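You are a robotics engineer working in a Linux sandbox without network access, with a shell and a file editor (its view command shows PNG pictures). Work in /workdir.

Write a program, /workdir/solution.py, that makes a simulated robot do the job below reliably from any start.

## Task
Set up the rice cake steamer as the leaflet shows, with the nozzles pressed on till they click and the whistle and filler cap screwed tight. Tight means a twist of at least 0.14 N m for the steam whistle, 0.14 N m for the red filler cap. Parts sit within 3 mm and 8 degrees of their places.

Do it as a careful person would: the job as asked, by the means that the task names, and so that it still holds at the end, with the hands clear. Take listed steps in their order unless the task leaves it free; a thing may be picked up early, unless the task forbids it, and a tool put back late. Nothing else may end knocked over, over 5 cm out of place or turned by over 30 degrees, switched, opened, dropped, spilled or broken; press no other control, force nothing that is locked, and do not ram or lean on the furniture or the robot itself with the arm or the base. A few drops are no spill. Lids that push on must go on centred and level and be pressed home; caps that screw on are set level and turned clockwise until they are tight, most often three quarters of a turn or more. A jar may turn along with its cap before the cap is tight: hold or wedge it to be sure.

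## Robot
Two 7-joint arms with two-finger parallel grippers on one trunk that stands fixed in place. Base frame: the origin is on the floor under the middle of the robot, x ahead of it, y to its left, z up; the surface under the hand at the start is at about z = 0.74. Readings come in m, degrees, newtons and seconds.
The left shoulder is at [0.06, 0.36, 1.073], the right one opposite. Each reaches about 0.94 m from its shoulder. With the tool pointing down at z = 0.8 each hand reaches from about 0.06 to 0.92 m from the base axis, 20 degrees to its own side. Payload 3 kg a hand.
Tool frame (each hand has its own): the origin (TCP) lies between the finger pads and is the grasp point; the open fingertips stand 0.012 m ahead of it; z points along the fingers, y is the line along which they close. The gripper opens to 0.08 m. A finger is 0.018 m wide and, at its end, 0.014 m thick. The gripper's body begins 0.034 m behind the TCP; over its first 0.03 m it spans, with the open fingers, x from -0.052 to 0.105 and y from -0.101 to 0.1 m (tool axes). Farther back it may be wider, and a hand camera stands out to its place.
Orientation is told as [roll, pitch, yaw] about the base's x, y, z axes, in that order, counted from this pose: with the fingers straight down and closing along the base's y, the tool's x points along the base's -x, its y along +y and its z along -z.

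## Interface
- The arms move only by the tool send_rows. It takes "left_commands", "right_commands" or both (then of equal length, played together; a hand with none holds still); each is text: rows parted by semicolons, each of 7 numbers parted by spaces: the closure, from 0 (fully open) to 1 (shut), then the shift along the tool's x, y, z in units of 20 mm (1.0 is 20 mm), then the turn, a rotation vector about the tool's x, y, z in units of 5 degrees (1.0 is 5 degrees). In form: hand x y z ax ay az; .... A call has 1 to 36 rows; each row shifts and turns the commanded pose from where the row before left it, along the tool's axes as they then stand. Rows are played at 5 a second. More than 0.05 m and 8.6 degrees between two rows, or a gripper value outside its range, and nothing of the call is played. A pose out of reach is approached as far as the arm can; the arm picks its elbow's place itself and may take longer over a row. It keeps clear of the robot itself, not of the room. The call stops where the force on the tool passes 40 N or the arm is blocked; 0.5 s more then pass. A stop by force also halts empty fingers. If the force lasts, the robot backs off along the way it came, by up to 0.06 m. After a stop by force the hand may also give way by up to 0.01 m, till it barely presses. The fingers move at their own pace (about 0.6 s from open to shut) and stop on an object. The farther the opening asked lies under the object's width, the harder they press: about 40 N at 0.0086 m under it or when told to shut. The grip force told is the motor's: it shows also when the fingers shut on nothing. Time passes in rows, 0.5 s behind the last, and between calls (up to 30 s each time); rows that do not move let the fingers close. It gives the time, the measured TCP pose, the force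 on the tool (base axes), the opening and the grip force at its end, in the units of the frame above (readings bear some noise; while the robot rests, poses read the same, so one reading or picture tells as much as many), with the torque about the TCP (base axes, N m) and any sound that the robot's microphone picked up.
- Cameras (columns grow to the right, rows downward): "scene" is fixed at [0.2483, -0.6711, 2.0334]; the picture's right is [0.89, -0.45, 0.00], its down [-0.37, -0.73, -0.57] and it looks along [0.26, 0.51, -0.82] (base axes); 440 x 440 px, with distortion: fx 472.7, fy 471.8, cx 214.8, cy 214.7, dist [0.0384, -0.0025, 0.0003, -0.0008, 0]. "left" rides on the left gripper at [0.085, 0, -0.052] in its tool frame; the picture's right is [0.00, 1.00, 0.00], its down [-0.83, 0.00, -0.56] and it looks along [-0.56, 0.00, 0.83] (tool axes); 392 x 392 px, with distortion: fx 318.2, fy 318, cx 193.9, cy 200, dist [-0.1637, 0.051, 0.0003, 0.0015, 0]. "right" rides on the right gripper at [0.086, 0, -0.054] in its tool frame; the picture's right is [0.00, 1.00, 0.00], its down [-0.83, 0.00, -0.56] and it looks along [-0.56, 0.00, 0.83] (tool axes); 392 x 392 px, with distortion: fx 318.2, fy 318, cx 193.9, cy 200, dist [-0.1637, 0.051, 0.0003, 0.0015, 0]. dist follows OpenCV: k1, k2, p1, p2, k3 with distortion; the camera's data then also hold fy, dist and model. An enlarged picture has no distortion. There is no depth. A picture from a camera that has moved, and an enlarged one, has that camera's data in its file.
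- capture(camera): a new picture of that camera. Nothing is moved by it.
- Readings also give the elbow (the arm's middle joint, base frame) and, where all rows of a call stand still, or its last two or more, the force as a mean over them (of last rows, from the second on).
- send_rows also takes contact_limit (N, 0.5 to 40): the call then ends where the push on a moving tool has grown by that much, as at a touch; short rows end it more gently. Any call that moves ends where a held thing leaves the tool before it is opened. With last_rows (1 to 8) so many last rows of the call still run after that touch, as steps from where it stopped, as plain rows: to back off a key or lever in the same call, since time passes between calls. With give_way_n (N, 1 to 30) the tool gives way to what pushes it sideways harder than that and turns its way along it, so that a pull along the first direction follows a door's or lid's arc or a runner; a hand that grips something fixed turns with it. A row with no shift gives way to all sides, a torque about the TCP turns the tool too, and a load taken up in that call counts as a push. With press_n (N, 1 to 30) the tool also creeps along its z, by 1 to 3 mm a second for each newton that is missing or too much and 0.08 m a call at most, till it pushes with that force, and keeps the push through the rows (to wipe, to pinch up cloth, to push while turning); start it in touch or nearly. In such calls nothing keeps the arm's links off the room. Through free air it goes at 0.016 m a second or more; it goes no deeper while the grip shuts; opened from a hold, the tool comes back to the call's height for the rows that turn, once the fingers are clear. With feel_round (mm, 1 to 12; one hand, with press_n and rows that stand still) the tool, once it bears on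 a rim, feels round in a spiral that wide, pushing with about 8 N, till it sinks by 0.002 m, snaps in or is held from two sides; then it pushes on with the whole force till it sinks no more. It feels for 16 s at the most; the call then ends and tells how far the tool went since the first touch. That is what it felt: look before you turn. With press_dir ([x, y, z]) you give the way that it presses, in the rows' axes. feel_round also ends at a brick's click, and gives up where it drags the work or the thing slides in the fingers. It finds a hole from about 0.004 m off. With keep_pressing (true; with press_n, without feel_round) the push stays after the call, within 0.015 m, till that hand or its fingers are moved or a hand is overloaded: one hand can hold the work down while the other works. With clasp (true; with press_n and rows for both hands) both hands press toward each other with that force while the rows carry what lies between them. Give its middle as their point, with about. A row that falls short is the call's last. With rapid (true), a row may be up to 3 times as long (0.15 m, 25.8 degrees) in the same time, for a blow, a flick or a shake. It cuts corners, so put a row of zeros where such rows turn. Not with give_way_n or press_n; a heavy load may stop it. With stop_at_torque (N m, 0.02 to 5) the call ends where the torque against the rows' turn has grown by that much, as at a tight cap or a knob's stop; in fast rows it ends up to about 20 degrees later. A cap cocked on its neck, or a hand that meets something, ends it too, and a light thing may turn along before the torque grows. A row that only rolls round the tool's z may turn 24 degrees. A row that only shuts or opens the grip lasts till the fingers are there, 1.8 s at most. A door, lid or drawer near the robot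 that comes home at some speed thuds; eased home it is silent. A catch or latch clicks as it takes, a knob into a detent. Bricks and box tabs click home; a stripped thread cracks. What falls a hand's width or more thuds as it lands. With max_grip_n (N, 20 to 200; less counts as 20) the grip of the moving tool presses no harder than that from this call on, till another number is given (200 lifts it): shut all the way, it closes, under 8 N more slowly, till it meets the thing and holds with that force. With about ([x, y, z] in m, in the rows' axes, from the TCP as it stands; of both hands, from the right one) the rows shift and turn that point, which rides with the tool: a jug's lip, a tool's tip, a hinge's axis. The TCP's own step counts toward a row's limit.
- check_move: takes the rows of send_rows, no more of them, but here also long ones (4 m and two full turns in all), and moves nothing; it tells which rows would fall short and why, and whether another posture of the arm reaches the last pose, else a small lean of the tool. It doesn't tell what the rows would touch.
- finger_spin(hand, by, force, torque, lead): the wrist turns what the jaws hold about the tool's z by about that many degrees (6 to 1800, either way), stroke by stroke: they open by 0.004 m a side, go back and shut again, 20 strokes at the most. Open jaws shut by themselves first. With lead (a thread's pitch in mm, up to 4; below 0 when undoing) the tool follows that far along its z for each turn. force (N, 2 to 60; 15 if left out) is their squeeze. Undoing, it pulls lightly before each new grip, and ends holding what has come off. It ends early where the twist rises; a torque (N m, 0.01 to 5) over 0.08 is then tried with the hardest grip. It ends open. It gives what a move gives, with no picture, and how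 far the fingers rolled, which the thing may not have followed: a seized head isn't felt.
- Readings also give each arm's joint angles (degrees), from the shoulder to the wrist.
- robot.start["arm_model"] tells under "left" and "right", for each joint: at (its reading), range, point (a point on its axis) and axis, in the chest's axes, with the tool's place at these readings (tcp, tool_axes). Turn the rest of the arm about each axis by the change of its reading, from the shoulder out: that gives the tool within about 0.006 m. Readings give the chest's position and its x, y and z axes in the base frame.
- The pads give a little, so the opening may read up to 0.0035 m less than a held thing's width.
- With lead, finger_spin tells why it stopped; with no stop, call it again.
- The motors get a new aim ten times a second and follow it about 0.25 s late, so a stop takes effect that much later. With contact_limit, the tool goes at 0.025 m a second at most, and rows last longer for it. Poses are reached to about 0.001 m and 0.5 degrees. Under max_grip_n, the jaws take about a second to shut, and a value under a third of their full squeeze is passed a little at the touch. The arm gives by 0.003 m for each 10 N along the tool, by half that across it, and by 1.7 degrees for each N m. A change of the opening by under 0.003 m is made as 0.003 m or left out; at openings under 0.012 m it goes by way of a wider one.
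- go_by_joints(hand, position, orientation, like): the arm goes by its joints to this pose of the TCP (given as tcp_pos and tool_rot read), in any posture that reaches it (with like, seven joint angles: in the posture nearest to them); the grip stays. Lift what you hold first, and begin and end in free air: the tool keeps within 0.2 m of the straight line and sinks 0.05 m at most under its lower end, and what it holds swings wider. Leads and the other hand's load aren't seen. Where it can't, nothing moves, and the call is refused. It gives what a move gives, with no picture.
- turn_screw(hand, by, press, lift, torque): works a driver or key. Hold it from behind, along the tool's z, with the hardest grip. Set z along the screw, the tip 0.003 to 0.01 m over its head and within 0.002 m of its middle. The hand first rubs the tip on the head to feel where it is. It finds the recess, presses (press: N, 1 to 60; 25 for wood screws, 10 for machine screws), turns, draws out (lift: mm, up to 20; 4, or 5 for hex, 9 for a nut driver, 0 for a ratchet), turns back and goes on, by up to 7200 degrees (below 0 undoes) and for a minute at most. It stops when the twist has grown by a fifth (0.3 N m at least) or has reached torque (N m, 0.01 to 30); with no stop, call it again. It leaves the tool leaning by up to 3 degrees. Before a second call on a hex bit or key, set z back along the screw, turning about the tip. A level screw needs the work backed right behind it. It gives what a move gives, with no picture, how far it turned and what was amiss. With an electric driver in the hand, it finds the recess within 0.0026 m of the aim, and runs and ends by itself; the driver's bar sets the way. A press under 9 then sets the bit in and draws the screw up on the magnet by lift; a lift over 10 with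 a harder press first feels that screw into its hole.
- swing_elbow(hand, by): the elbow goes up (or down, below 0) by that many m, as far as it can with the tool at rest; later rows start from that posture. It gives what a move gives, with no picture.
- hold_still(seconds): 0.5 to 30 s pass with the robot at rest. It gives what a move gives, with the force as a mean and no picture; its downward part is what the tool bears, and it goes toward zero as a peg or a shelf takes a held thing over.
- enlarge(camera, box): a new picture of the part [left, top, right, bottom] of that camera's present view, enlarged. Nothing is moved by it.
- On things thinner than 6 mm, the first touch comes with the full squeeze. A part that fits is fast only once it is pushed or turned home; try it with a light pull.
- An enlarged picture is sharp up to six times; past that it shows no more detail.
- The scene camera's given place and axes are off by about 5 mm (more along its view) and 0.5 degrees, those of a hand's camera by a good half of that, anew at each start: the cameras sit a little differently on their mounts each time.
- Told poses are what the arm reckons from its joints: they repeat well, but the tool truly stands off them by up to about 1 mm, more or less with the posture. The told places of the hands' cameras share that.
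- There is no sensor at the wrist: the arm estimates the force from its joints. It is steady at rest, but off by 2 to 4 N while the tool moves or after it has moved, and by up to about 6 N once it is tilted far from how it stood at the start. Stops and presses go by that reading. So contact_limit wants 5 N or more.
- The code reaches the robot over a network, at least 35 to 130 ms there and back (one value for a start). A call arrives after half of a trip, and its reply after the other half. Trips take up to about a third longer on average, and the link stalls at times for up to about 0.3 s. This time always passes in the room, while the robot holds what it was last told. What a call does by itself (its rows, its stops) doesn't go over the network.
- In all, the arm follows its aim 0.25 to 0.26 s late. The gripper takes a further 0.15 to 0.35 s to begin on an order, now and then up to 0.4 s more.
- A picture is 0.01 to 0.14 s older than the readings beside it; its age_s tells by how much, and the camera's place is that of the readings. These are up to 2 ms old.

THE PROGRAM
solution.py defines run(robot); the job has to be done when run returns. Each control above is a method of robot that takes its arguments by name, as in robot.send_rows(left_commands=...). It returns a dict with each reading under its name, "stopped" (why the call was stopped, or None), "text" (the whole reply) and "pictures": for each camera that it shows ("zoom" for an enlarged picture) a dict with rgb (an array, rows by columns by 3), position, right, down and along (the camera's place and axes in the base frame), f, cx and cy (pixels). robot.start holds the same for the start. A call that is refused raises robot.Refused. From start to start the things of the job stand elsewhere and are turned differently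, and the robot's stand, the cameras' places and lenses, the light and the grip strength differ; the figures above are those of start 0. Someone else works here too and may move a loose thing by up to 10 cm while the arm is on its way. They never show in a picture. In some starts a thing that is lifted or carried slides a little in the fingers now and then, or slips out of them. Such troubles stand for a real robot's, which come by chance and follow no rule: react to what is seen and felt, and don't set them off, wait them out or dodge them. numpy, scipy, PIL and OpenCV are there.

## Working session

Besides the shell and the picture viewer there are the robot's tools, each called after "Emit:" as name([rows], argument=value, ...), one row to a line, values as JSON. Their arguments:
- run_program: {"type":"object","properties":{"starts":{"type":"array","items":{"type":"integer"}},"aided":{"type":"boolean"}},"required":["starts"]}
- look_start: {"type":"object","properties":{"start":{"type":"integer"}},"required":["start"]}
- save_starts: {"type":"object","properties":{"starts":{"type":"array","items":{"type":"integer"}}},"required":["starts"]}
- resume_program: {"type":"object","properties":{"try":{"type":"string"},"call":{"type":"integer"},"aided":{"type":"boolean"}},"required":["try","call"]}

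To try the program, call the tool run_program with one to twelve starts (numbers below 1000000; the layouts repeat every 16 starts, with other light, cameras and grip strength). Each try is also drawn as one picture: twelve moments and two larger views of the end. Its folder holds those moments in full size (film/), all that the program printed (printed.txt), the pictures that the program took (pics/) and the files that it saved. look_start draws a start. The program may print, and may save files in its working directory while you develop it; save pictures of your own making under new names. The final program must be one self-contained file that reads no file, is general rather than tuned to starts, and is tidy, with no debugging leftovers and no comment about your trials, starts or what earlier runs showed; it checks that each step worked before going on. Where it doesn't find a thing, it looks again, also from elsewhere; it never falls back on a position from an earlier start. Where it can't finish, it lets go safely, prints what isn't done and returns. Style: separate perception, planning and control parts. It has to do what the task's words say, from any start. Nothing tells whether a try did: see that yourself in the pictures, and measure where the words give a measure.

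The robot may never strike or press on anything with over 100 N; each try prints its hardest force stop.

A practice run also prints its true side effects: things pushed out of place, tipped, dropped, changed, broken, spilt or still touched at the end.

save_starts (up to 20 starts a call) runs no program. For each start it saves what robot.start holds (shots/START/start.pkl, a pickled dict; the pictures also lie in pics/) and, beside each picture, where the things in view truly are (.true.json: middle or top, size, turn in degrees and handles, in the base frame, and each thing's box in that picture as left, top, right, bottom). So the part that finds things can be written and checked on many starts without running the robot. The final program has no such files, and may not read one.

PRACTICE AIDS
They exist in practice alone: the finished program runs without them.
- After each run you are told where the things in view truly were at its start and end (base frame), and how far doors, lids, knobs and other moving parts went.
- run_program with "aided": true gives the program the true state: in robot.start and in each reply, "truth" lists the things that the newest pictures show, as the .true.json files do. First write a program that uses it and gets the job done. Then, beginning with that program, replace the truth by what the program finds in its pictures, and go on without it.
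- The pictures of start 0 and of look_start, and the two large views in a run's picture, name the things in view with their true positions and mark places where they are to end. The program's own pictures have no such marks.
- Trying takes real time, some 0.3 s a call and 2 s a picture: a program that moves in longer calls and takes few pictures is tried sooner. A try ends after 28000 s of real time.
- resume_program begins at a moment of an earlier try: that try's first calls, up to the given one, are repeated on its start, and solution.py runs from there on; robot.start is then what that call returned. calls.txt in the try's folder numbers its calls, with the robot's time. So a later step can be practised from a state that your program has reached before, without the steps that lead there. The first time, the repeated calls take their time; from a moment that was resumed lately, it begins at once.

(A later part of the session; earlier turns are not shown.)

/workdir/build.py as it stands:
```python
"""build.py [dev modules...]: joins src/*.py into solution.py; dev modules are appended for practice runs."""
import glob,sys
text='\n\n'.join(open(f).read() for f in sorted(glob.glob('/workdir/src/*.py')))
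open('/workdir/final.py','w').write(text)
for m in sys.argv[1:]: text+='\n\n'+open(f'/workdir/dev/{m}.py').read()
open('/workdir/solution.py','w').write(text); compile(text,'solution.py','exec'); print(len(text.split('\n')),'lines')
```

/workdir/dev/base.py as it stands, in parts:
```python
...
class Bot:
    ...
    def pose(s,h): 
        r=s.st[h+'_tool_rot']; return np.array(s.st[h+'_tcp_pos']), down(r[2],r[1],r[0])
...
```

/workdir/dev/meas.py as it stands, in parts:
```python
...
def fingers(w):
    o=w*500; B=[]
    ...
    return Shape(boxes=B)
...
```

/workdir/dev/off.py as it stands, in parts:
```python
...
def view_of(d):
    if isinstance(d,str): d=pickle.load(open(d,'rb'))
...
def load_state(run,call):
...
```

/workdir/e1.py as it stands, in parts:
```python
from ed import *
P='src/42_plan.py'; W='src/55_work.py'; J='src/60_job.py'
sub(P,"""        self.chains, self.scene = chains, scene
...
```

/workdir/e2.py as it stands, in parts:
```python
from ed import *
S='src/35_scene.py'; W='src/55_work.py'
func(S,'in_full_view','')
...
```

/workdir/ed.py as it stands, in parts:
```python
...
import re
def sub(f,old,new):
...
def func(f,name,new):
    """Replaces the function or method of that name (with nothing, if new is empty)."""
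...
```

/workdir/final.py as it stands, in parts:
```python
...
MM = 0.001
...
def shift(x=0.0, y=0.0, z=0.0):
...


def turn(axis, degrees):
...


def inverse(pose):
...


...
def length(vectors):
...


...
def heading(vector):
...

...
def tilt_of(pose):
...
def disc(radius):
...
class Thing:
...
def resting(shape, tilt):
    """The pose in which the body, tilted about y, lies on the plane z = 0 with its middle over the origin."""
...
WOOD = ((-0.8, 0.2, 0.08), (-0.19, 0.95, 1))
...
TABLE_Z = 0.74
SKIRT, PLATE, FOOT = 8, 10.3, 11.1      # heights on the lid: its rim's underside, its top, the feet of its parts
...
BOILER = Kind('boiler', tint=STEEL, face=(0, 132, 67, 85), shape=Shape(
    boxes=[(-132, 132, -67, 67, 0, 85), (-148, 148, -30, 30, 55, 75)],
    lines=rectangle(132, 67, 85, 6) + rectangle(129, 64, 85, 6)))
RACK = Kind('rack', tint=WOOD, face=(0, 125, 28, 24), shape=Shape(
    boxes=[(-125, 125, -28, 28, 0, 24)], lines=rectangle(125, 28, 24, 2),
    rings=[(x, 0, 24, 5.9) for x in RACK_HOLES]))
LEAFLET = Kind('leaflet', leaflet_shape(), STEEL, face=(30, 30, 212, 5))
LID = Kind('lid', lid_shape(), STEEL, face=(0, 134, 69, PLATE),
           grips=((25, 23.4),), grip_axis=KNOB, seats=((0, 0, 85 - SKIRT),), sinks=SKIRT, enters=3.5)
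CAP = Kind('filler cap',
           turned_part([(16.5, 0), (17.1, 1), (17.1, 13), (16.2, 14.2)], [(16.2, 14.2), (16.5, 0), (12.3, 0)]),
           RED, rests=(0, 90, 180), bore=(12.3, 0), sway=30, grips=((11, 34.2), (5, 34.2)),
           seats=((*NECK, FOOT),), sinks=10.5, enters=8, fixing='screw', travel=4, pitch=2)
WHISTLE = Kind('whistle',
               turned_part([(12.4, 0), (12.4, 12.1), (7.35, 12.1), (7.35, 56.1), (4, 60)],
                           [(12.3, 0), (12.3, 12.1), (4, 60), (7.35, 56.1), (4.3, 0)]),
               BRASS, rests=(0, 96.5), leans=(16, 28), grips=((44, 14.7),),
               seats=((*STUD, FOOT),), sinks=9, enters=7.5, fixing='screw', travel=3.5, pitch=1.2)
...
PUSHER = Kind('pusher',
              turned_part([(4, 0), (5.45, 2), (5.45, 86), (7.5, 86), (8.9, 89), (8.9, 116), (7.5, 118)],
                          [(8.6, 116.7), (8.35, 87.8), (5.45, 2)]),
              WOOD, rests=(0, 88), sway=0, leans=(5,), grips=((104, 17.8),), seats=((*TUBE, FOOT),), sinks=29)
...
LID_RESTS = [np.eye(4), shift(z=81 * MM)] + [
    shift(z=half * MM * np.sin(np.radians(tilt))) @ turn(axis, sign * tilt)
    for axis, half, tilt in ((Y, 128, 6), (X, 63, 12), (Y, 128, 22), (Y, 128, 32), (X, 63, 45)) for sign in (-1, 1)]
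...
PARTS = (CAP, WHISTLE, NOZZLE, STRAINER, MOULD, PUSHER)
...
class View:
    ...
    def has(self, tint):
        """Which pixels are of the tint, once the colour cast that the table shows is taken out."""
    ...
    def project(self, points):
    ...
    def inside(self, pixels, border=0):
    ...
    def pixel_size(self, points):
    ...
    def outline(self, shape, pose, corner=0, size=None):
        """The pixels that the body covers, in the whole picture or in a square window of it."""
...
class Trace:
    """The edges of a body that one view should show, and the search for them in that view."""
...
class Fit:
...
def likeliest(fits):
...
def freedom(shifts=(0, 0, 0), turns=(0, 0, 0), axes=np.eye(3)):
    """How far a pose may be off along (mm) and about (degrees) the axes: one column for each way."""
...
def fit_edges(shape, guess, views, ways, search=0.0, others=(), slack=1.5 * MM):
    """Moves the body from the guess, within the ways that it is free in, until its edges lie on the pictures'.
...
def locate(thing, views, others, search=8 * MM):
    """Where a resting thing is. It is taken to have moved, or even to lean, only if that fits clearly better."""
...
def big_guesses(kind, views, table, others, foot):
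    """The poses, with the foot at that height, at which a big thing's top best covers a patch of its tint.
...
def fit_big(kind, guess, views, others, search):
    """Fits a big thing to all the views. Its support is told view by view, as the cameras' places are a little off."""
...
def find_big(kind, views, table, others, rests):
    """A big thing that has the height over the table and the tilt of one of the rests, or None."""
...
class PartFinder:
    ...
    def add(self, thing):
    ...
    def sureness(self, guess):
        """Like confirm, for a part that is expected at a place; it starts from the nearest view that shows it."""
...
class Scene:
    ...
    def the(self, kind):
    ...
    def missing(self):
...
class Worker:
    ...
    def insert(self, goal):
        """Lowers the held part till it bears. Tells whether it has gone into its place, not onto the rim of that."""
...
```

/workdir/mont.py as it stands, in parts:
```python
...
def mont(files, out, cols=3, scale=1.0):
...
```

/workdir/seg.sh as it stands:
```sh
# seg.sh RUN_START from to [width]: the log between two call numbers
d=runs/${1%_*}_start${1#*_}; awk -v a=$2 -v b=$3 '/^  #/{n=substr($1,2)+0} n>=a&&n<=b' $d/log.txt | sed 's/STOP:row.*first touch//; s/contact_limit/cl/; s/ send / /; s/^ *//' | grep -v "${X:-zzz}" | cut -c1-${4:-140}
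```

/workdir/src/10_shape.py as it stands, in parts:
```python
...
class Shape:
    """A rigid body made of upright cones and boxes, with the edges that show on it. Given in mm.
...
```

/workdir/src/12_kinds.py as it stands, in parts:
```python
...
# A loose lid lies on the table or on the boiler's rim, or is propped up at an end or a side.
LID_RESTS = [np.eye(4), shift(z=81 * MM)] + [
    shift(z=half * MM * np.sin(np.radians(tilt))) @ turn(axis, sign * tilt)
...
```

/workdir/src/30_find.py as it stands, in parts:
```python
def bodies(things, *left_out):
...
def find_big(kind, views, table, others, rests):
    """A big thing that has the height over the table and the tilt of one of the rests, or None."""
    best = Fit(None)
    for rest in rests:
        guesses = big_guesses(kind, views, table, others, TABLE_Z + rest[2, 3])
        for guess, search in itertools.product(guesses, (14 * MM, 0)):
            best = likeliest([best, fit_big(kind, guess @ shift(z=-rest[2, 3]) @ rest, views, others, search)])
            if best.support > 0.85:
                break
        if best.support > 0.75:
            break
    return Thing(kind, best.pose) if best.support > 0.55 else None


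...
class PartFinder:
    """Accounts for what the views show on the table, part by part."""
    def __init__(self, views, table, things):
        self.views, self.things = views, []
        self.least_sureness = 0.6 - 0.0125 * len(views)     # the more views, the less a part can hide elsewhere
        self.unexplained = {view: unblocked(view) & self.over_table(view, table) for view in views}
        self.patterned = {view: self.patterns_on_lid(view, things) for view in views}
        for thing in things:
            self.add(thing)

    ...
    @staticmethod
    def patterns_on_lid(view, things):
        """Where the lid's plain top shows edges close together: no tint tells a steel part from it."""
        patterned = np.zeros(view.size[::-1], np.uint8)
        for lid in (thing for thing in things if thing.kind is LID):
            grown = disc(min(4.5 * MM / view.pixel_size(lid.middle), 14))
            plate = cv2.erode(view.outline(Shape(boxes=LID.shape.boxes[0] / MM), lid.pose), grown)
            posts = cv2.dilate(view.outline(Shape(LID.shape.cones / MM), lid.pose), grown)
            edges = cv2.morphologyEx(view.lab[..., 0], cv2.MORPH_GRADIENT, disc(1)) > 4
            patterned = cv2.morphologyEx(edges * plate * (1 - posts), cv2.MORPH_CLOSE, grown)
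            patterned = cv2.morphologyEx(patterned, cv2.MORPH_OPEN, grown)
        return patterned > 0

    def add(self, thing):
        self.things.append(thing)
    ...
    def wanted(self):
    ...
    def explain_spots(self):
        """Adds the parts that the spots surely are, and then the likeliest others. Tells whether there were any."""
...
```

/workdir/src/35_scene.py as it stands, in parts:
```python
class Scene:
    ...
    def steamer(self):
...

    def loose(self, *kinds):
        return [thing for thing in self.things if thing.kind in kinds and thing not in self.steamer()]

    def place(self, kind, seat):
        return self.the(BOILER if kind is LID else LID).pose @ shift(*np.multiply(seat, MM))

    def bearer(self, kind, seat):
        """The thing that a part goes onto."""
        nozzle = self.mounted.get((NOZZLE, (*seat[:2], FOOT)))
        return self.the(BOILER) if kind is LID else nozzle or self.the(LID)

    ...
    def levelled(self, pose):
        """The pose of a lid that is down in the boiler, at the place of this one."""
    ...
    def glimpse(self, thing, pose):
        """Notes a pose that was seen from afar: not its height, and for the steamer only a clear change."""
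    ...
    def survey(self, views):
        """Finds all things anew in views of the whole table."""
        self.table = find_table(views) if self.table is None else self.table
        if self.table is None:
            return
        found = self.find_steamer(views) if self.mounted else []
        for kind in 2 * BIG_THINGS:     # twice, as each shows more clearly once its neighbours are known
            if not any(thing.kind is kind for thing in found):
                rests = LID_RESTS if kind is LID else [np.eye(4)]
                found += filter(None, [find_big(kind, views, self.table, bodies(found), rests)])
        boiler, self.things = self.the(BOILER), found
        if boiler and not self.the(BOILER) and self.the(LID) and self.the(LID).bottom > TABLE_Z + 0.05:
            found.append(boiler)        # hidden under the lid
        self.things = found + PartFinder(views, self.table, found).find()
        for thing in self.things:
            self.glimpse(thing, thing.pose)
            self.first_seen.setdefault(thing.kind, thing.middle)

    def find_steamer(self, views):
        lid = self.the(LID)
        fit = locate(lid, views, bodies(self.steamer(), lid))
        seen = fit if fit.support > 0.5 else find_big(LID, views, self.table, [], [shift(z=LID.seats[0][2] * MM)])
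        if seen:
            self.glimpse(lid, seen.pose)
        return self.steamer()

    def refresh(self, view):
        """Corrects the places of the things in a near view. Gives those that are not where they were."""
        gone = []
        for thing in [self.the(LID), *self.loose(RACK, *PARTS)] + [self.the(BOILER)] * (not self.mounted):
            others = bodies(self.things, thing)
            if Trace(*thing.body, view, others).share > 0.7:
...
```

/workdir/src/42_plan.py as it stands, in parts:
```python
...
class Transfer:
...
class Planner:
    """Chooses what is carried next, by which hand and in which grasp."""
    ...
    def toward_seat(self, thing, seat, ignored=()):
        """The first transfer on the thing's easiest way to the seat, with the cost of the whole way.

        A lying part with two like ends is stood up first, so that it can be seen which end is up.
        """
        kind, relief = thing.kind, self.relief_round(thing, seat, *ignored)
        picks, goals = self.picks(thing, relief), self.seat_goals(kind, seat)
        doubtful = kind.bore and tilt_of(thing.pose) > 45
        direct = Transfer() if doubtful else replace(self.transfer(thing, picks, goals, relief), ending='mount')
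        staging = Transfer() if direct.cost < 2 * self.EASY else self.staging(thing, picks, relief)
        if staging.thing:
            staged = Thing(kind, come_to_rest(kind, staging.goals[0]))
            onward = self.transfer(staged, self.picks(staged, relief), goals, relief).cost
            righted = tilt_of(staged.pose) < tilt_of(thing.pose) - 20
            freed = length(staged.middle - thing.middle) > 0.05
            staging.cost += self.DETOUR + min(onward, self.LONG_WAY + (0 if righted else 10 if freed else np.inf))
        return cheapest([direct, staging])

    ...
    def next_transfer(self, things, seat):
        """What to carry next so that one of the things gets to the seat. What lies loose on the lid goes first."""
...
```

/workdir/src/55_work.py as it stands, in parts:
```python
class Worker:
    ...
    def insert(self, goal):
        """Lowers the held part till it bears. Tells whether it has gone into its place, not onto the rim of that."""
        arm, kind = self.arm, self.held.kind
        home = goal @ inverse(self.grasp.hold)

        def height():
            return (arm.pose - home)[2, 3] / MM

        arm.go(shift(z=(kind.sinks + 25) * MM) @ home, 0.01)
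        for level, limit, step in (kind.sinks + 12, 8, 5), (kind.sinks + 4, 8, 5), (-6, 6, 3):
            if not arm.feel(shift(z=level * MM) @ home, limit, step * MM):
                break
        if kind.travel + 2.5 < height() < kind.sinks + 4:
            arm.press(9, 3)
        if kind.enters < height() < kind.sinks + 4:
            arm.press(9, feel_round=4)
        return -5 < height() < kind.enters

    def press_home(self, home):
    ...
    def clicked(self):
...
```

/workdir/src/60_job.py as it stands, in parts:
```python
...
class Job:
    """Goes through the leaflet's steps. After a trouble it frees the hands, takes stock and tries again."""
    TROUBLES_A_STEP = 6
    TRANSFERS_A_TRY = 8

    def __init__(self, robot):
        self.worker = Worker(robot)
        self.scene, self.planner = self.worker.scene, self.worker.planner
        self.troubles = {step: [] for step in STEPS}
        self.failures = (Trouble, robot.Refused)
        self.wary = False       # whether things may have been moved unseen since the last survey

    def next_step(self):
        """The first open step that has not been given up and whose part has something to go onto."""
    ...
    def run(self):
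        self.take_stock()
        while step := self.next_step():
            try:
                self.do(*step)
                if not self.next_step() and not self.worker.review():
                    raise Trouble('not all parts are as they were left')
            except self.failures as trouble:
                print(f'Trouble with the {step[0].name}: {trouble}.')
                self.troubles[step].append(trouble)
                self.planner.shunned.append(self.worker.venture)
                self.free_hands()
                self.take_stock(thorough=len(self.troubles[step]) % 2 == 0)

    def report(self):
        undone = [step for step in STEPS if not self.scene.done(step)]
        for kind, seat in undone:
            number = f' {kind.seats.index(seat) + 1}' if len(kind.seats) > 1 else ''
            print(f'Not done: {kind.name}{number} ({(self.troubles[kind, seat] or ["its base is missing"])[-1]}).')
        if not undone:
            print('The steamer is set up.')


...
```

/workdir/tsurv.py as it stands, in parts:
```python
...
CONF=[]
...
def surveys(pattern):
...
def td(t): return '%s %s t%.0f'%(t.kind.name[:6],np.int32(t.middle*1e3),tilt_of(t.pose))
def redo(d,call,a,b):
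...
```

View /workdir/tmp/a.png

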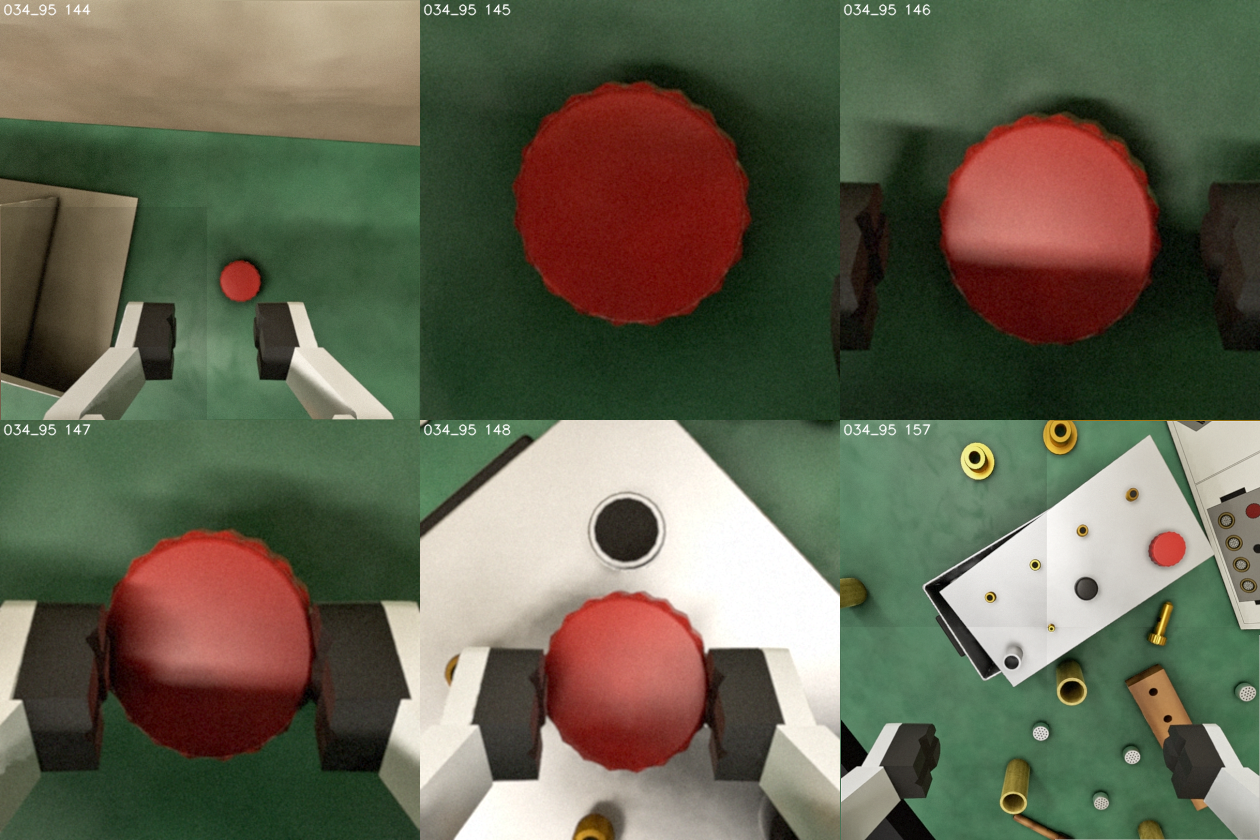

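```bash
cd /workdir && export OMP_NUM_THREADS=1 OPENBLAS_NUM_THREADS=1 && X='locate zz' bash seg.sh 034_87 603 613 150; cat > tmp/c87.py <<'E'
import sys; sys.path.insert(0,'/workdir')
from sf import *
ims=[]; P=np.array([.666,-.273,.772])
for n in range(110,132):
    v=view_of(f'runs/034_start87/v/{n}.pkl'); p=v.project(P)
    if v.inside(p,60) and len(ims)<8:
        h=int(.11/v.pixel_size(P)); im=cv2.warpAffine(v.rgb[:,:,::-1],np.c_[np.eye(2),h-p]*(170/h),(340,340),flags=cv2.INTER_CUBIC); cv2.putText(im,str(n),(3,14),0,.5,(255,255,255),1); ims.append(im)
mont(ims,'tmp/a.png',4)
E
python3 tmp/c87.py
```

```text
#603 t973 r n2 [672.0 -350.6 910.9] [0.0, 0.1, 75.8] F [-2.1, -0.6, -0.3] w26.5/0 
locate pusher [107] s0.91 n140 [-0.0 -0.4 0.3](-0.1 -0.1 -0.0)
#605 t975 r n6 cl=8 [671.9 -350.9 890.4] [0.0, 0.1, 75.8] F [-0.4, -0.9, -1.2] w26.5/0 
#606 t977 r n9 cl=8 [672.3 -350.9 850.5] [0.0, 0.1, 75.8] F [-3.3, 0.0, 0.8] w26.5/0 
locate pusher [108] s0.78 n158 [-0.2 -0.4 -0.0](0.1 0.1 5.4)
locate pusher [107, 108] s0.83 n298 [-0.0 0.0 -0.1](-0.0 0.1 -0.0)
#608 t978 r n2 cl=8 [672.2 -350.9 850.6] [0.0, 0.1, 75.8] F [-3.2, 0.2, 0.9] w26.5/0 
#609 t980 r n2 [672.2 -350.9 850.6] [0.0, 0.1, 76.3] F [-1.7, 0.6, 0.1] w17.5/40 
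#610 t981 r n5 [672.2 -350.8 880.7] [0.0, 0.1, 76.3] F [-2.7, 0.6, -0.5] w17.5/40 
locate_held pusher [109] s0.86 n159 [-0.1 -0.0 0.0](0.0 -0.5 -0.0)
#612 t983 r n18 [673.7 -273.5 907.9] [-0.1, 0.1, 97.1] F [-1.5, 1.4, -1.0] w0.0/31 STOP:row 4: the held thing left the tool; the commanded pose is now
TROUBLE do the right arm did not get through (stopped in row 4 (right hand): the held thing left the tool; the commanded pose is now the measured one)
#613 t984 r n4 [673.4 -273.4 968.2] [-0.1, 0.1, 96.9] F [-1.2, -1.0, -0.5] w0.0/31 
STATE 613 stock cpu 119 real 1135
```

View /workdir/tmp/a.png

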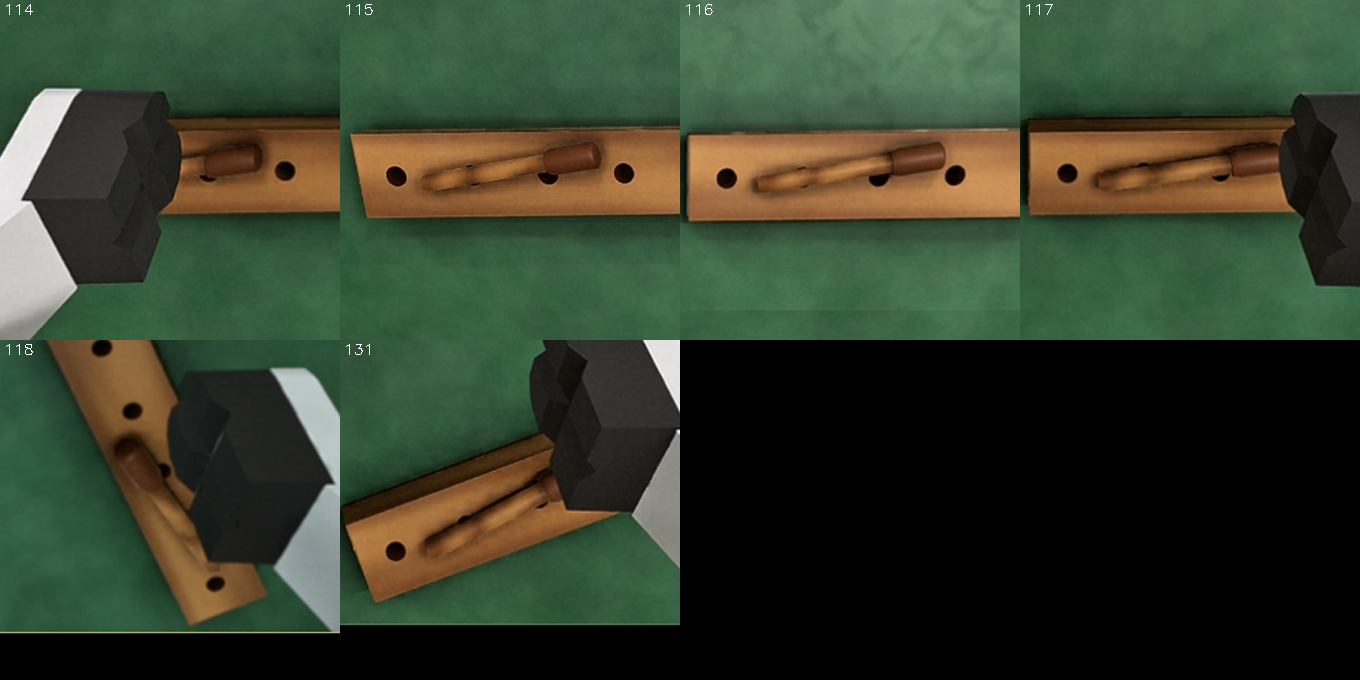

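```bash
cd /workdir && export OMP_NUM_THREADS=1 OPENBLAS_NUM_THREADS=1 && sed -n 1,60p src/10_shape.py && python3 - <<'E'
from ed import *
func('src/30_find.py','patterns_on_lid','''
    def patterns(view, thing):
        """Where the plain top of the lid or the rack shows edges close together: no tint tells a like part from it."""
        _, half_x, half_y, top = thing.kind.face
        grown = disc(min(4.5 * MM / view.pixel_size(thing.middle), 14))
        plain = cv2.erode(view.outline(Shape(boxes=(-half_x, half_x, -half_y, half_y, top - 1, top)), thing.pose), grown)
        if thing.kind is LID:
            plain &= 1 - cv2.dilate(view.outline(Shape(LID.shape.cones / MM), thing.pose), grown)
        edges = cv2.morphologyEx(view.lab[..., 0], cv2.MORPH_GRADIENT, disc(1)) > 4
        return cv2.morphologyEx(cv2.morphologyEx(edges * plain, cv2.MORPH_CLOSE, grown), cv2.MORPH_OPEN, grown) > 0
''')
sub('src/30_find.py','''        self.patterned = {view: self.patterns_on_lid(view, things) for view in views}
''','''        self.patterned = {view: np.any([self.patterns(view, thing) for thing in things if thing.kind in (LID, RACK)], 0)
                          for view in views}
''')
E
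cat > tmp/t87.py <<'E'
import sys; sys.path.insert(0,'/workdir')
from tsurv import *
for d,call,a,b in list(surveys('034_start87'))[1:4]:
    t0=time.process_time(); sc,V=redo(d,call,a,b)
    w=sorted([(s,p) for s,p in CONF if p.kind is PUSHER],key=lambda x:-x[0])
    print(call,'%.0fs'%(time.process_time()-t0),sc.missing() and 'missing',[('%.2f'%s,td(p),int(heading(p.pose[:3,2]))) for s,p in w[:5]])
ims=[]; P=np.array([.666,-.273,.772]); pf=PartFinder(V,sc.table,[t for t in sc.things if t.kind is not PUSHER])
for v in V:
    p=v.project(P)
    if v.inside(p,60) and len(ims)<4:
        rgb=v.rgb[:,:,::-1].copy(); rgb[pf.unexplained[v]&v.has(WOOD),0]=255
        h=int(.11/v.pixel_size(P)); ims.append(cv2.warpAffine(rgb,np.c_[np.eye(2),h-p]*(150/h),(300,300),flags=cv2.INTER_CUBIC))
mont(ims,'tmp/a.png',4)
E
python3 tmp/t87.py
```

```text
# ======================================================================================================
# Models
# ======================================================================================================

class Shape:
    """A rigid body made of upright cones and boxes, with the edges that show on it. Given in mm.

    cones: (x, y, z0, z1, r0, r1); boxes: (x0, x1, y0, y1, z0, z1); rings: (x, y, z, r);
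    lines: (x0, y0, z0, x1, y1, z1). The outlines of the taller cones count as edges, too.
    dots: (z, r, count) of a ring of dark holes in its top.
    """

    def __init__(self, cones=(), boxes=(), rings=(), lines=(), dots=None):
        self.dots = dots
        self.cones = np.reshape(cones, (-1, 6)) * MM
        self.boxes = np.reshape(boxes, (-1, 3, 2)) * MM
        self.rings = np.reshape(rings, (-1, 4)) * MM
        self.lines = np.reshape(lines, (-1, 2, 3)) * MM
        self.hulls = [np.vstack([circle(x, y, z0, r0, 24), circle(x, y, z1, r1, 24)])
                      for x, y, z0, z1, r0, r1 in self.cones]
        self.hulls += [np.array(list(itertools.product(*box))) for box in self.boxes]
        self.corners = np.vstack(self.hulls)
        self.middle = (self.corners.min(0) + self.corners.max(0)) / 2
        self.radius = length(self.corners - self.middle).max()

    def distance(self, points):
        """A lower bound of the distance to the body; below zero inside it."""
        nearest = np.full(len(points), np.inf)
        if len(self.cones):
            x, y, z0, z1, r0, r1 = self.cones.T
            z = points[:, 2:]
            slope = (r1 - r0) / (z1 - z0)
            out = np.hypot(points[:, :1] - x, points[:, 1:2] - y) - r0 - slope * (np.clip(z, z0, z1) - z0)
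            nearest = np.maximum(out / np.hypot(1, slope), np.maximum(z0 - z, z - z1)).min(1)
        if len(self.boxes):
            out = np.maximum(self.boxes[:, :, 0] - points[:, None], points[:, None] - self.boxes[:, :, 1])
            nearest = np.minimum(nearest, out.max(2).min(1))
        return nearest

    def hides(self, points, eye, margin):
        """Which of the points the body, grown by the margin, hides from the eye."""
        rays = unit(eye - points)
        along = np.einsum('ij,ij->i', self.middle - points, rays)
        reach = self.radius + abs(margin)
        hidden = np.zeros(len(points), bool)
        live = np.flatnonzero(length(points + along[:, None] * rays - self.middle) < reach)
        gone, end = np.maximum(along - reach, MM), np.minimum(along + reach, length(eye - points))
        while len(live):
            gap = self.distance(points[live] + gone[live, None] * rays[live]) - margin
            hidden[live[gap < 0]] = True
            gone[live] += np.maximum(gap, MM + 0.02 * gone[live])
            live = live[(gap >= 0) & (gone[live] < end[live])]
        return hidden

    def edges(self, eye, spacing):
        """Points on the edges that the eye can see, and the edges' directions there."""
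        points, directions = [], []
        for x, y, z, r in self.rings:
            ring = circle(x, y, z, r, max(10, int(2 * np.pi * r / spacing)))
            points.append(ring)
613 4s missing [('0.37', 'pusher [ 667 -189  771] t88', -91), ('0.26', 'pusher [ 672 -262  771] t88', 105), ('0.23', 'pusher [ 637 -196  798] t0', 0), ('0.16', 'pusher [ 624 -194  822] t0', 0), ('0.12', 'pusher [ 671 -349  802] t0', 0)]
742 5s missing [('0.44', 'pusher [ 649 -247  770] t88', 76), ('0.39', 'pusher [ 669 -203  765] t88', -90), ('0.29', 'pusher [ 655 -307  821] t0', 0), ('0.27', 'pusher [ 670 -201  801] t0', 0), ('0.15', 'pusher [ 627 -203  799] t0', 0)]
871 4s missing [('0.38', 'pusher [ 669 -244  771] t88', 105), ('0.34', 'pusher [ 664 -201  771] t88', -90), ('0.33', 'pusher [ 672 -263  771] t88', -89), ('0.33', 'pusher [ 659 -291  799] t0', 0), ('0.32', 'pusher [ 655 -300  822] t0', 0)]
```

View /workdir/tmp/a.png

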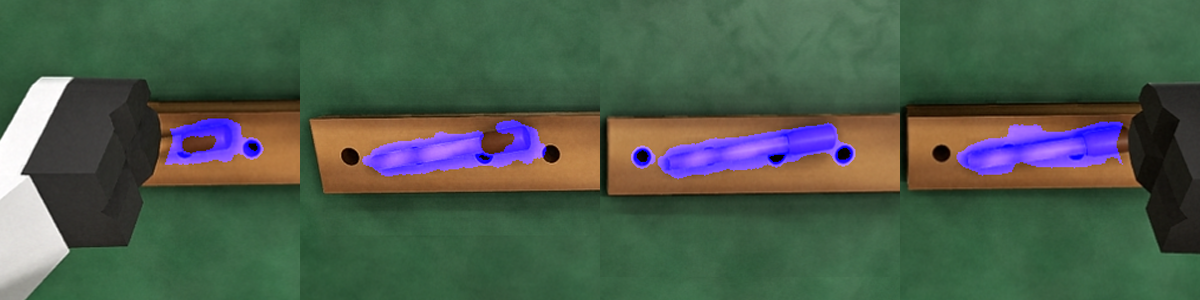

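```bash
cd /workdir && export OMP_NUM_THREADS=1 OPENBLAS_NUM_THREADS=1 && cat > tmp/t87b.py <<'E'
import sys; sys.path.insert(0,'/workdir')
from tsurv import *
for d,call,a,b in list(surveys('034_start87'))[1:3]:
    sc,V=redo(d,call,a,b); known=[t for t in sc.things if t.kind is not PUSHER]
    for mode in 'mask','none':
        pf=PartFinder(V,sc.table,known)
        if mode=='none':
            pf.patterned={v:np.False_ for v in V}; pf.add(sc.the(RACK)); pf.things.pop()
        row=[]
        for bearing in (-90,-85,-80,-75,-70,100):
            g=Thing(PUSHER,shift(.666,-.273,.764)@turn(Z,bearing)@resting(PUSHER.shape,88)); t0=time.process_time(); s,p=pf.sureness(g); row.append('%d:%.2f>%.0f'%(bearing,s,heading(p.pose[:3,2])))
        print(call,mode,*row,'%.2fs'%(time.process_time()-t0))
E
python3 tmp/t87b.py; cat tdrop.py | head -40
```

```text
613 mask -90:0.00>-91 -85:0.00>-85 -80:0.00>-80 -75:0.00>-75 -70:0.00>-70 100:0.00>99 0.03s
613 none -90:0.49>-91 -85:0.65>-85 -80:0.74>-81 -75:0.68>-75 -70:0.48>-69 100:0.82>99 0.08s
742 mask -90:0.00>-91 -85:0.00>-85 -80:0.00>-80 -75:0.00>-75 -70:0.00>-71 100:0.00>99 0.03s
742 none -90:0.50>-91 -85:0.66>-85 -80:0.77>-80 -75:0.64>-75 -70:0.51>-70 100:0.82>99 0.09s
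"""tdrop.py seed n [kinds]: planner dry runs for parts dropped near or on the steamer"""
from t13 import *
import os
def setup(rng,kind,tilt,onlid):
    s=int(rng.integers(16,32)); chains,sc=scene_of(s); pl=Planner(chains,sc)
    nseat=int(rng.integers(len(kind.seats))); step=(kind,kind.seats[-1])
    for k,seat in STEPS[:STEPS.index(step)]:
        t=sc.loose(k)[0]; t.pose=sc.place(k,seat)@turn(Z,180*rng.integers(2)); sc.mount(t,seat,True)
    t=sc.loose(kind)[0]; B=sc.the(BOILER).pose; put=[o for o in sc.things if o is not t]
    if kind is PUSHER and tilt==0: tilt=88
    for _ in range(3000):
        xy=rng.uniform(-1,1,2)*((.12,.058) if onlid else (.24,.16))
        t.pose=shift(*transform(B,[*xy,0])[:2],.74+(.0873 if onlid else 0))@turn(Z,rng.uniform(0,360))@resting(kind.shape,tilt)
        P=transform(t.pose,kind.shape.surface(.003))+.0005*Z
        if not onlid: P=np.vstack([P,np.c_[P[:,:2],np.full(len(P),.75)]])
        if all(o.kind.shape.distance(transform(inverse(o.pose),P)).min()>0 for o in put): return s,pl,sc,t,step[1]
def attempt(pl,sc,t,seat):
    out=[]
    for n in range(7):
        p=pl.next_transfer([t],seat)
        if not p.thing: return False,out+['NONE']
        if p.ending=='slide': out.append('SLIDE'); sc.move(p.thing,p.goals[0]); continue
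        g=p.goals[0]; out.append('%s%s %s l%.0f w%.0f %.1f'%(p.thing.kind.name[:4],{'mount':'','set down':'>t%.0f'%tilt_of(g)}.get(p.ending,' '+p.ending),p.grasp.side[0],180-tilt_of(p.grasp.tool),p.grasp.width*1e3,p.grasp.cost))
        if p.ending=='mount': return True,out
        p.thing.pose=come_to_rest(p.thing.kind,g) if p.ending=='set down' else g
    return False,out+['LOOP']
CASES=[(k,r,on) for k in PARTS for r in k.rests for on in (0,1) if not(k is PUSHER and (r==0 or on))]
def case(seed):
    rng=np.random.default_rng(seed); k,r,on=CASES[seed%100]; return setup(rng,k,r,on)
if __name__=='__main__':
  for rep in map(int,sys.argv[1:]):
    for i,(k,r,on) in enumerate(CASES):
        seed=rep*100+i; c=case(seed)
        if not c: continue
        s,pl,sc,t,seat=c; loc=transform(inverse(sc.the(LID).pose),t.middle)[:2]*1e3; t0=time.process_time()
        ok,out=attempt(pl,sc,t,seat); print('OK ' if ok else 'BAD',seed,k.name,r,'lid' if on else 'table',np.int32(loc),'%.0fs'%(time.process_time()-t0),' | '.join(out),flush=True)
```

```bash
cd /workdir && export OMP_NUM_THREADS=1 OPENBLAS_NUM_THREADS=1 && python3 - <<'E'
from ed import *
func('src/30_find.py','patterns','''
    def patterns_on_lid(view, things):
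        """Where the lid's plain top shows edges close together: no tint tells a steel part from it."""
        patterned = np.zeros(view.size[::-1], np.uint8)
        for lid in (thing for thing in things if thing.kind is LID):
            grown = disc(min(4.5 * MM / view.pixel_size(lid.middle), 14))
            plate = cv2.erode(view.outline(Shape(boxes=LID.shape.boxes[0] / MM), lid.pose), grown)
            posts = cv2.dilate(view.outline(Shape(LID.shape.cones / MM), lid.pose), grown)
            edges = cv2.morphologyEx(view.lab[..., 0], cv2.MORPH_GRADIENT, disc(1)) > 4
            patterned = cv2.morphologyEx(edges * plate * (1 - posts), cv2.MORPH_CLOSE, grown)
            patterned = cv2.morphologyEx(patterned, cv2.MORPH_OPEN, grown)
        return patterned > 0
''')
sub('src/30_find.py','''        self.patterned = {view: np.any([self.patterns(view, thing) for thing in things if thing.kind in (LID, RACK)], 0)
                          for view in views}
''','''        self.patterned = {view: self.patterns_on_lid(view, things) for view in views}
''')
func('src/30_find.py','find','''
    def lying_on_rack(self, kind):
        """The poses in which the edges of a wooden part best show on the rack, from which no tint tells it."""
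        for rack in (thing for thing in self.things if thing.kind is RACK):
            view = max(self.views, key=lambda view: Trace(*rack.body, view, bodies(self.things, rack)).share)
            rest, ways = shift(z=RACK.face[3] * MM) @ resting(kind.shape, kind.rests[1]), freedom((5, 5, 0), (0, 0, 3))
            fits = [fit_edges(kind.shape, rack.pose @ shift(x * MM) @ turn(Z, bearing) @ rest, [view], ways, 15 * MM)
                    for x in range(-90, 91, 30) for bearing in range(0, 360, 6)]
            yield from (fit.pose for fit in sorted(fits, key=lambda fit: -fit.support * fit.count)[:8])

    def find(self):
        """The parts that show besides the known things."""
        known = len(self.things)
        for kind, places in (WHISTLE, self.stands), (PUSHER, self.stands), (PUSHER, self.lying_on_rack):
            tried = [self.sureness(Thing(kind, pose)) for pose in places(kind)] if kind in self.wanted() else []
            sureness, part = max(tried, key=lambda each: each[0], default=(0, None))
            if sureness > 0.7:
                self.add(part)
        while self.wanted() and self.explain_spots():
            pass
        return self.things[known:]
''')
E
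sed -i '/^ims=/,$d' tmp/t87.py; sed -i 's/\[1:4\]/[1:6]/' tmp/t87.py; python3 tmp/t87.py; awk 'length>120' src/*.py
```

```text
613 10s [] [('0.73', 'pusher [ 666 -279  771] t88', 99), ('0.68', 'pusher [ 664 -276  771] t88', 104), ('0.59', 'pusher [ 660 -243  771] t88', 102), ('0.30', 'pusher [ 670 -299  802] t0', 0), ('0.00', 'pusher [678 -13 886] t5', -85)]
742 10s [] [('0.74', 'pusher [ 664 -275  770] t88', -77), ('0.69', 'pusher [ 660 -244  770] t88', 101), ('0.64', 'pusher [ 665 -277  770] t88', 103), ('0.56', 'pusher [ 668 -290  770] t88', 99), ('0.43', 'pusher [ 659 -221  770] t88', -80)]
871 10s [] [('0.78', 'pusher [ 666 -276  771] t88', 99), ('0.75', 'pusher [ 661 -264  771] t88', -81), ('0.72', 'pusher [ 663 -259  771] t88', 99), ('0.71', 'pusher [ 665 -276  771] t88', -81), ('0.67', 'pusher [ 665 -278  771] t88', 102)]
1000 9s [] [('0.83', 'pusher [ 666 -275  770] t88', 99), ('0.75', 'pusher [ 666 -275  770] t88', 99), ('0.72', 'pusher [ 665 -275  770] t88', -78), ('0.68', 'pusher [ 661 -244  770] t88', 101), ('0.57', 'pusher [ 665 -265  770] t88', -83)]
1129 9s [] [('0.82', 'pusher [ 666 -275  771] t88', 99), ('0.66', 'pusher [ 666 -278  771] t88', 102), ('0.63', 'pusher [ 668 -288  771] t88', -81), ('0.62', 'pusher [ 660 -244  771] t88', 102), ('0.59', 'pusher [ 665 -277  771] t88', -77)]
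```

```bash
cd /workdir && export OMP_NUM_THREADS=1 OPENBLAS_NUM_THREADS=1 && python3 - <<'E'
from ed import *
func('src/30_find.py','lying_on_rack','''
    def lying_on_rack(self, kind):
        """Poses of a wooden rod along the lines where its edges best show on the rack, from which no tint tells it."""
        rest, ways = resting(kind.shape, kind.rests[1]), freedom((5, 5, 0), (0, 0, 3))
        for rack in (thing for thing in self.things if thing.kind is RACK):
            view = max(self.views, key=lambda view: Trace(*rack.body, view, bodies(self.things, rack)).share)
            guesses = [rack.pose @ shift(x * MM, 0, RACK.face[3] * MM) @ turn(Z, bearing) @ rest
                       for x in range(-90, 91, 30) for bearing in range(0, 180, 5)]
            fits = [fit_edges(kind.shape, guess, [view], ways, 15 * MM) for guess in guesses]
            for fit in sorted(fits, key=lambda fit: -fit.support * fit.count)[:3]:
                yield from (fit.pose @ inverse(rest) @ shift(along * MM) @ turn(Z, end) @ rest
                            for along in range(-32, 33, 8) for end in (0, 180))
''')
E
python3 tmp/t87.py; awk 'length>120' src/*.py
```

```text
613 10s [] [('0.84', 'pusher [ 665 -274  771] t88', 99), ('0.76', 'pusher [ 664 -264  771] t88', 99), ('0.74', 'pusher [ 663 -263  771] t88', 99), ('0.72', 'pusher [ 666 -277  771] t88', 99), ('0.71', 'pusher [ 665 -270  771] t88', -80)]
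742 10s [] [('0.81', 'pusher [ 665 -273  770] t88', 99), ('0.78', 'pusher [ 666 -276  770] t88', 99), ('0.78', 'pusher [ 666 -277  770] t88', 99), ('0.77', 'pusher [ 663 -260  770] t88', 99), ('0.76', 'pusher [ 666 -275  770] t88', -80)]
871 10s [] [('0.84', 'pusher [ 666 -275  771] t88', 99), ('0.84', 'pusher [ 666 -275  771] t88', 99), ('0.82', 'pusher [ 665 -273  771] t88', 99), ('0.78', 'pusher [ 664 -264  771] t88', 99), ('0.77', 'pusher [ 666 -276  771] t88', 99)]
1000 10s [] [('0.82', 'pusher [ 666 -275  770] t88', 99), ('0.78', 'pusher [ 665 -265  770] t88', 99), ('0.77', 'pusher [ 666 -276  770] t88', 99), ('0.75', 'pusher [ 666 -276  770] t88', -81), ('0.74', 'pusher [ 666 -276  770] t88', 99)]
1129 10s [] [('0.77', 'pusher [ 666 -277  771] t88', 99), ('0.74', 'pusher [ 664 -262  771] t88', 99), ('0.73', 'pusher [ 661 -263  771] t88', -81), ('0.72', 'pusher [ 664 -265  771] t88', 100), ('0.71', 'pusher [ 666 -275  771] t88', 99)]
```

```bash
cd /workdir && export OMP_NUM_THREADS=1 OPENBLAS_NUM_THREADS=1 && python3 - <<'E'
from ed import *
func('src/35_scene.py','find_steamer','''
    def find_steamer(self, views):
        """The things of the steamer, brought up to date. If the lid has come off the boiler, nothing is mounted."""
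        lid, rests = self.the(LID), [shift(z=LID.seats[0][2] * MM), *LID_RESTS]
        fit = locate(lid, views, bodies(self.steamer(), lid))
        seen = fit if fit.support > 0.5 else find_big(LID, views, self.table, [], rests)
        if seen and seen is not fit and abs(seen.pose - self.levelled(seen.pose))[2, 3] > 0.75 * SKIRT * MM:
            self.mounted = {}
            return []
        if seen:
            self.glimpse(lid, seen.pose)
        return self.steamer()
''')
func('src/35_scene.py','loose','''
    def loose(self, *kinds):
        fixed = self.steamer() if self.mounted else [self.the(BOILER), *self.riders()]
        return [thing for thing in self.things if thing.kind in kinds and thing not in fixed]

    def riders(self):
        """The parts that show on their seats, and so may be fast to the lid."""
        return [thing for thing in self.things if thing.kind in PARTS and any(
            length((thing.pose - self.place(thing.kind, seat))[:3, 3]) < 12 * MM for seat in thing.kind.seats)]
''')
sub('src/55_work.py','''        """Lowers the held part till it bears. Tells whether it has gone into its place, not onto the rim of that."""
''','''        """Lowers the held part till it bears. Tells whether it has gone into its place, not onto the rim of that.

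        A part that may have caught there counts as in, since it would lift the lid if it were drawn back.
        """
''')
sub('src/55_work.py','''        return -5 < height() < kind.enters
''','''        return -5 < height() < (kind.sinks if kind.fixing == 'screw' else kind.enters) or self.clicked()
''')
sub('src/42_plan.py','''        A lying part with two like ends is stood up first, so that it can be seen which end is up.
''','''        A lying part with two like ends is stood up first, so that it can be seen which end is up. A part that can
        only be taken awkwardly is better set down and taken again, as it may lie askew in the fingers.
''')
sub('src/42_plan.py','''        staging = Transfer() if direct.cost < 2 * self.EASY''','''        if direct.thing and direct.grasp.cost > 2 * self.EASY:
            direct.cost += direct.grasp.cost - self.EASY
        staging = Transfer() if direct.cost < 2 * self.EASY''')
sub('src/60_job.py','''    TROUBLES_A_STEP = 6
''','''    TROUBLES_A_STEP, TROUBLES_IN_ALL = 6, 24
''')
sub('src/60_job.py','''        while step := self.next_step():
''','''        while (step := self.next_step()) and sum(map(len, self.troubles.values())) < self.TROUBLES_IN_ALL:
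''')
sub('src/60_job.py','"its base is missing"','"it was not got to"')
E
awk 'length>120' src/*.py; cat > tmp/t95.py <<'E'
import sys; sys.path.insert(0,'/workdir')
from tsurv import *
for d,call,a,b in list(surveys('034_start95')):
  if call in(695,958):
    t0=time.process_time(); sc,V=redo(d,call,a,b)
    print(call,'%.0fs'%(time.process_time()-t0),len(sc.mounted),[k.name for k in sc.missing()],[(td(t),int(heading(t.pose[:3,0])),np.int32(t.pose[2,3]*1e3)) for t in sc.things if t.kind in(LID,BOILER,CAP)],[td(t) for t in sc.riders()])
    pl=Planner(load_state('034_95',call)[0].chains,sc); p=pl.next_transfer([sc.the(LID)],LID.seats[0]); print(p.thing and (td(p.thing),p.ending,p.cost))
E
python3 tmp/t95.py
```

```text
695 86s 1 [] [('boiler [607  85 783] t0', 1, np.int32(741)), ('lid [607  85 838] t0', -178, np.int32(818)), ('filler [730  62 835] t0', 0, np.int32(828))] []
('filler [730  62 835] t0', 'set down', np.float64(3.036001824579241))
958 146s 0 ['strainer'] [('lid [ 552 -233  795] t16', -71, np.int32(776)), ('boiler [606  85 782] t0', 0, np.int32(740)), ('filler [ 555 -139  793] t0', 0, np.int32(786))] []
('lid [ 552 -233  795] t16', 'mount', np.float64(4.36580605775661))
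```

```bash
cd /workdir && export OMP_NUM_THREADS=1 OPENBLAS_NUM_THREADS=1 && cat > tmp/t95b.py <<'E'
import sys; sys.path.insert(0,'/workdir')
from tsurv import *
pl,sc=load_state('034_95',695); V=[view_of(f'runs/034_start95/v/{n}.pkl') for n in range(149,157)]
def d(p): return '%s h%.0f t%.1f'%(np.int32(p[:3,3]*1e3),heading(p[:3,0]),tilt_of(p))
for name,others in ('none',[]),('leaf',bodies([sc.the(LEAFLET)])):
  for rest in shift(z=.077),LID_RESTS[1]:
    for g in list(big_guesses(LID,V,sc.table,others,TABLE_Z+rest[2,3]))[:4]:
        print(name,d(g),*['%.2f %s |'%(f.support,d(f.pose)) for f in (fit_big(LID,g,V,others,s) for s in(.014,0))])
v=view_of('runs/034_start95/v/157.pkl'); best=[]
for x in (.62,.635,.65):
  for y in (.085,.10,.115):
    for h in (186,189,192,195):
        f=fit_edges(LID.shape,shift(x,y,.823)@turn(Z,h),[v],freedom((9,9,3),(2,2,3)),.009,(),.004); f=fit_edges(LID.shape,f.pose,[v],freedom((3,3,3),(3,3,1)),0,(),.003); best.append(f)
f=likeliest(best); print(f.support,d(f.pose)); print([round(fit_edges(LID.shape,f.pose,[v],freedom((2,2,1),(0,0,.3)),0,(),.003).support,2) for v in V], fit_big(LID,f.pose,V,[],0).support)
E
python3 tmp/t95b.py
```

```text
none [592  82 817] h0 t0.0 0.22 [593  79 817] h0 t0.4 | 0.24 [593  82 816] h0 t1.5 |
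none [592  82 817] h180 t0.0 0.24 [590  79 817] h-179 t1.0 | 0.23 [591  82 818] h-179 t1.2 |
none [532  86 817] h178 t0.0 0.11 [518  80 816] h178 t0.8 | 0.11 [531  84 815] h178 t3.6 |
none [532  86 817] h-2 t0.0 0.14 [535  79 817] h-1 t2.1 | 0.11 [533  84 815] h-2 t0.7 |
none [592  82 821] h2 t0.0 0.20 [592  81 820] h1 t0.2 | 0.21 [592  81 820] h1 t0.4 |
none [592  82 821] h-178 t0.0 0.23 [590  81 820] h-179 t0.3 | 0.23 [590  81 820] h-179 t0.3 |
none [532  86 821] h178 t0.0 0.13 [519  80 819] h179 t2.2 | 0.10 [530  82 819] h179 t2.6 |
none [532  86 821] h-2 t0.0 0.14 [536  80 821] h-0 t2.3 | 0.12 [534  83 819] h-2 t2.3 |
leaf [592  82 817] h0 t0.0 0.22 [593  79 817] h0 t0.4 | 0.24 [593  82 816] h0 t1.5 |
leaf [592  82 817] h180 t0.0 0.24 [590  79 817] h-179 t1.0 | 0.23 [591  82 818] h-179 t1.2 |
leaf [652  86 817] h2 t0.0 0.16 [654  83 817] h2 t1.2 | 0.16 [652  84 818] h3 t1.3 |
leaf [652  86 817] h-178 t0.0 0.29 [636  83 820] h-177 t1.0 | 0.17 [649  84 819] h-177 t0.6 |
leaf [592  82 821] h2 t0.0 0.20 [592  81 820] h1 t0.2 | 0.21 [592  81 820] h1 t0.4 |
leaf [592  82 821] h-178 t0.0 0.23 [590  81 820] h-179 t0.3 | 0.23 [590  81 820] h-179 t0.3 |
leaf [652  86 821] h4 t0.0 0.15 [650  84 821] h4 t0.5 | 0.15 [651  84 822] h4 t1.1 |
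leaf [652  86 821] h-176 t0.0 0.21 [646  84 821] h-176 t1.2 | 0.18 [649  84 822] h-176 t0.7 |
0.7569892473118279 [634  79 824] h-174 t0.3
[0.8, 0.8, 0.0, 0.0, 0.77, 0.71, 0.0, 0.0] 0.7626293365794279
```

```bash
cd /workdir && export OMP_NUM_THREADS=1 OPENBLAS_NUM_THREADS=1 && python3 - <<'E'
from ed import *
func('src/30_find.py','find_big','''
def shifted_guesses(kind, guesses, views, others):
    """The poses round the guesses at which most edges show: a lid that lies askew on the boiler makes one patch with it."""
    moves = itertools.product(guesses, range(-56, 57, 28), (-28, 0, 28), range(-18, 19, 6))
    fits = [fit_edges(kind.shape, guess @ shift(x * MM, y * MM) @ turn(Z, yaw), views, freedom((9, 9, 0), (0, 0, 3)),
                      14 * MM, others, 4 * MM) for guess, x, y, yaw in moves]
    return [fit.pose for fit in sorted(fits, key=lambda fit: -fit.support)[:4]]


def find_big(kind, views, table, others, rests):
    """A big thing that has the height over the table and the tilt of one of the rests, or None."""
    best = Fit(None)
    for rest in rests:
        guesses = list(big_guesses(kind, views, table, others, TABLE_Z + rest[2, 3]))
        if rest is LID_ON_RIM:
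            guesses += shifted_guesses(kind, guesses[:2], views, others)
        for guess, search in itertools.product(guesses, (14 * MM, 0)):
            best = likeliest([best, fit_big(kind, guess @ shift(z=-rest[2, 3]) @ rest, views, others, search)])
            if best.support > 0.85:
                break
        if best.support > 0.72:
            break
    return Thing(kind, best.pose) if best.support > 0.55 else None
''')
sub('src/30_find.py','"""The poses round the guesses at which most edges show: a lid that lies askew on the boiler makes one patch with it."""','"""The poses round the guesses at which most edges show, as a lid askew on the boiler makes one patch with it."""')
sub('src/12_kinds.py','LID_RESTS = [np.eye(4), shift(z=81 * MM)] + [','LID_ON_RIM = shift(z=82 * MM)\nLID_RESTS = [np.eye(4), LID_ON_RIM] + [')
sub('src/30_find.py','if best.support > 0.72:','if best.support > 0.75:')
E
awk 'length>120' src/*.py; sed -i 's/call in(695,958)/call==695/' tmp/t95.py; python3 tmp/t95.py
```

```text
695 123s 0 ['filler cap'] [('lid [634  81 846] t1', -172, np.int32(825)), ('boiler [607  85 783] t0', 1, np.int32(741))] []
('lid [634  81 846] t1', 'mount', np.float64(2.9031214829361085))
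```

```bash
cd /workdir && echo "034_start95 695 x" > tmp/resume.txt && echo nozzle > tmp/upto.txt && python3 build.py trace upto
```

```text
2383 lines
```

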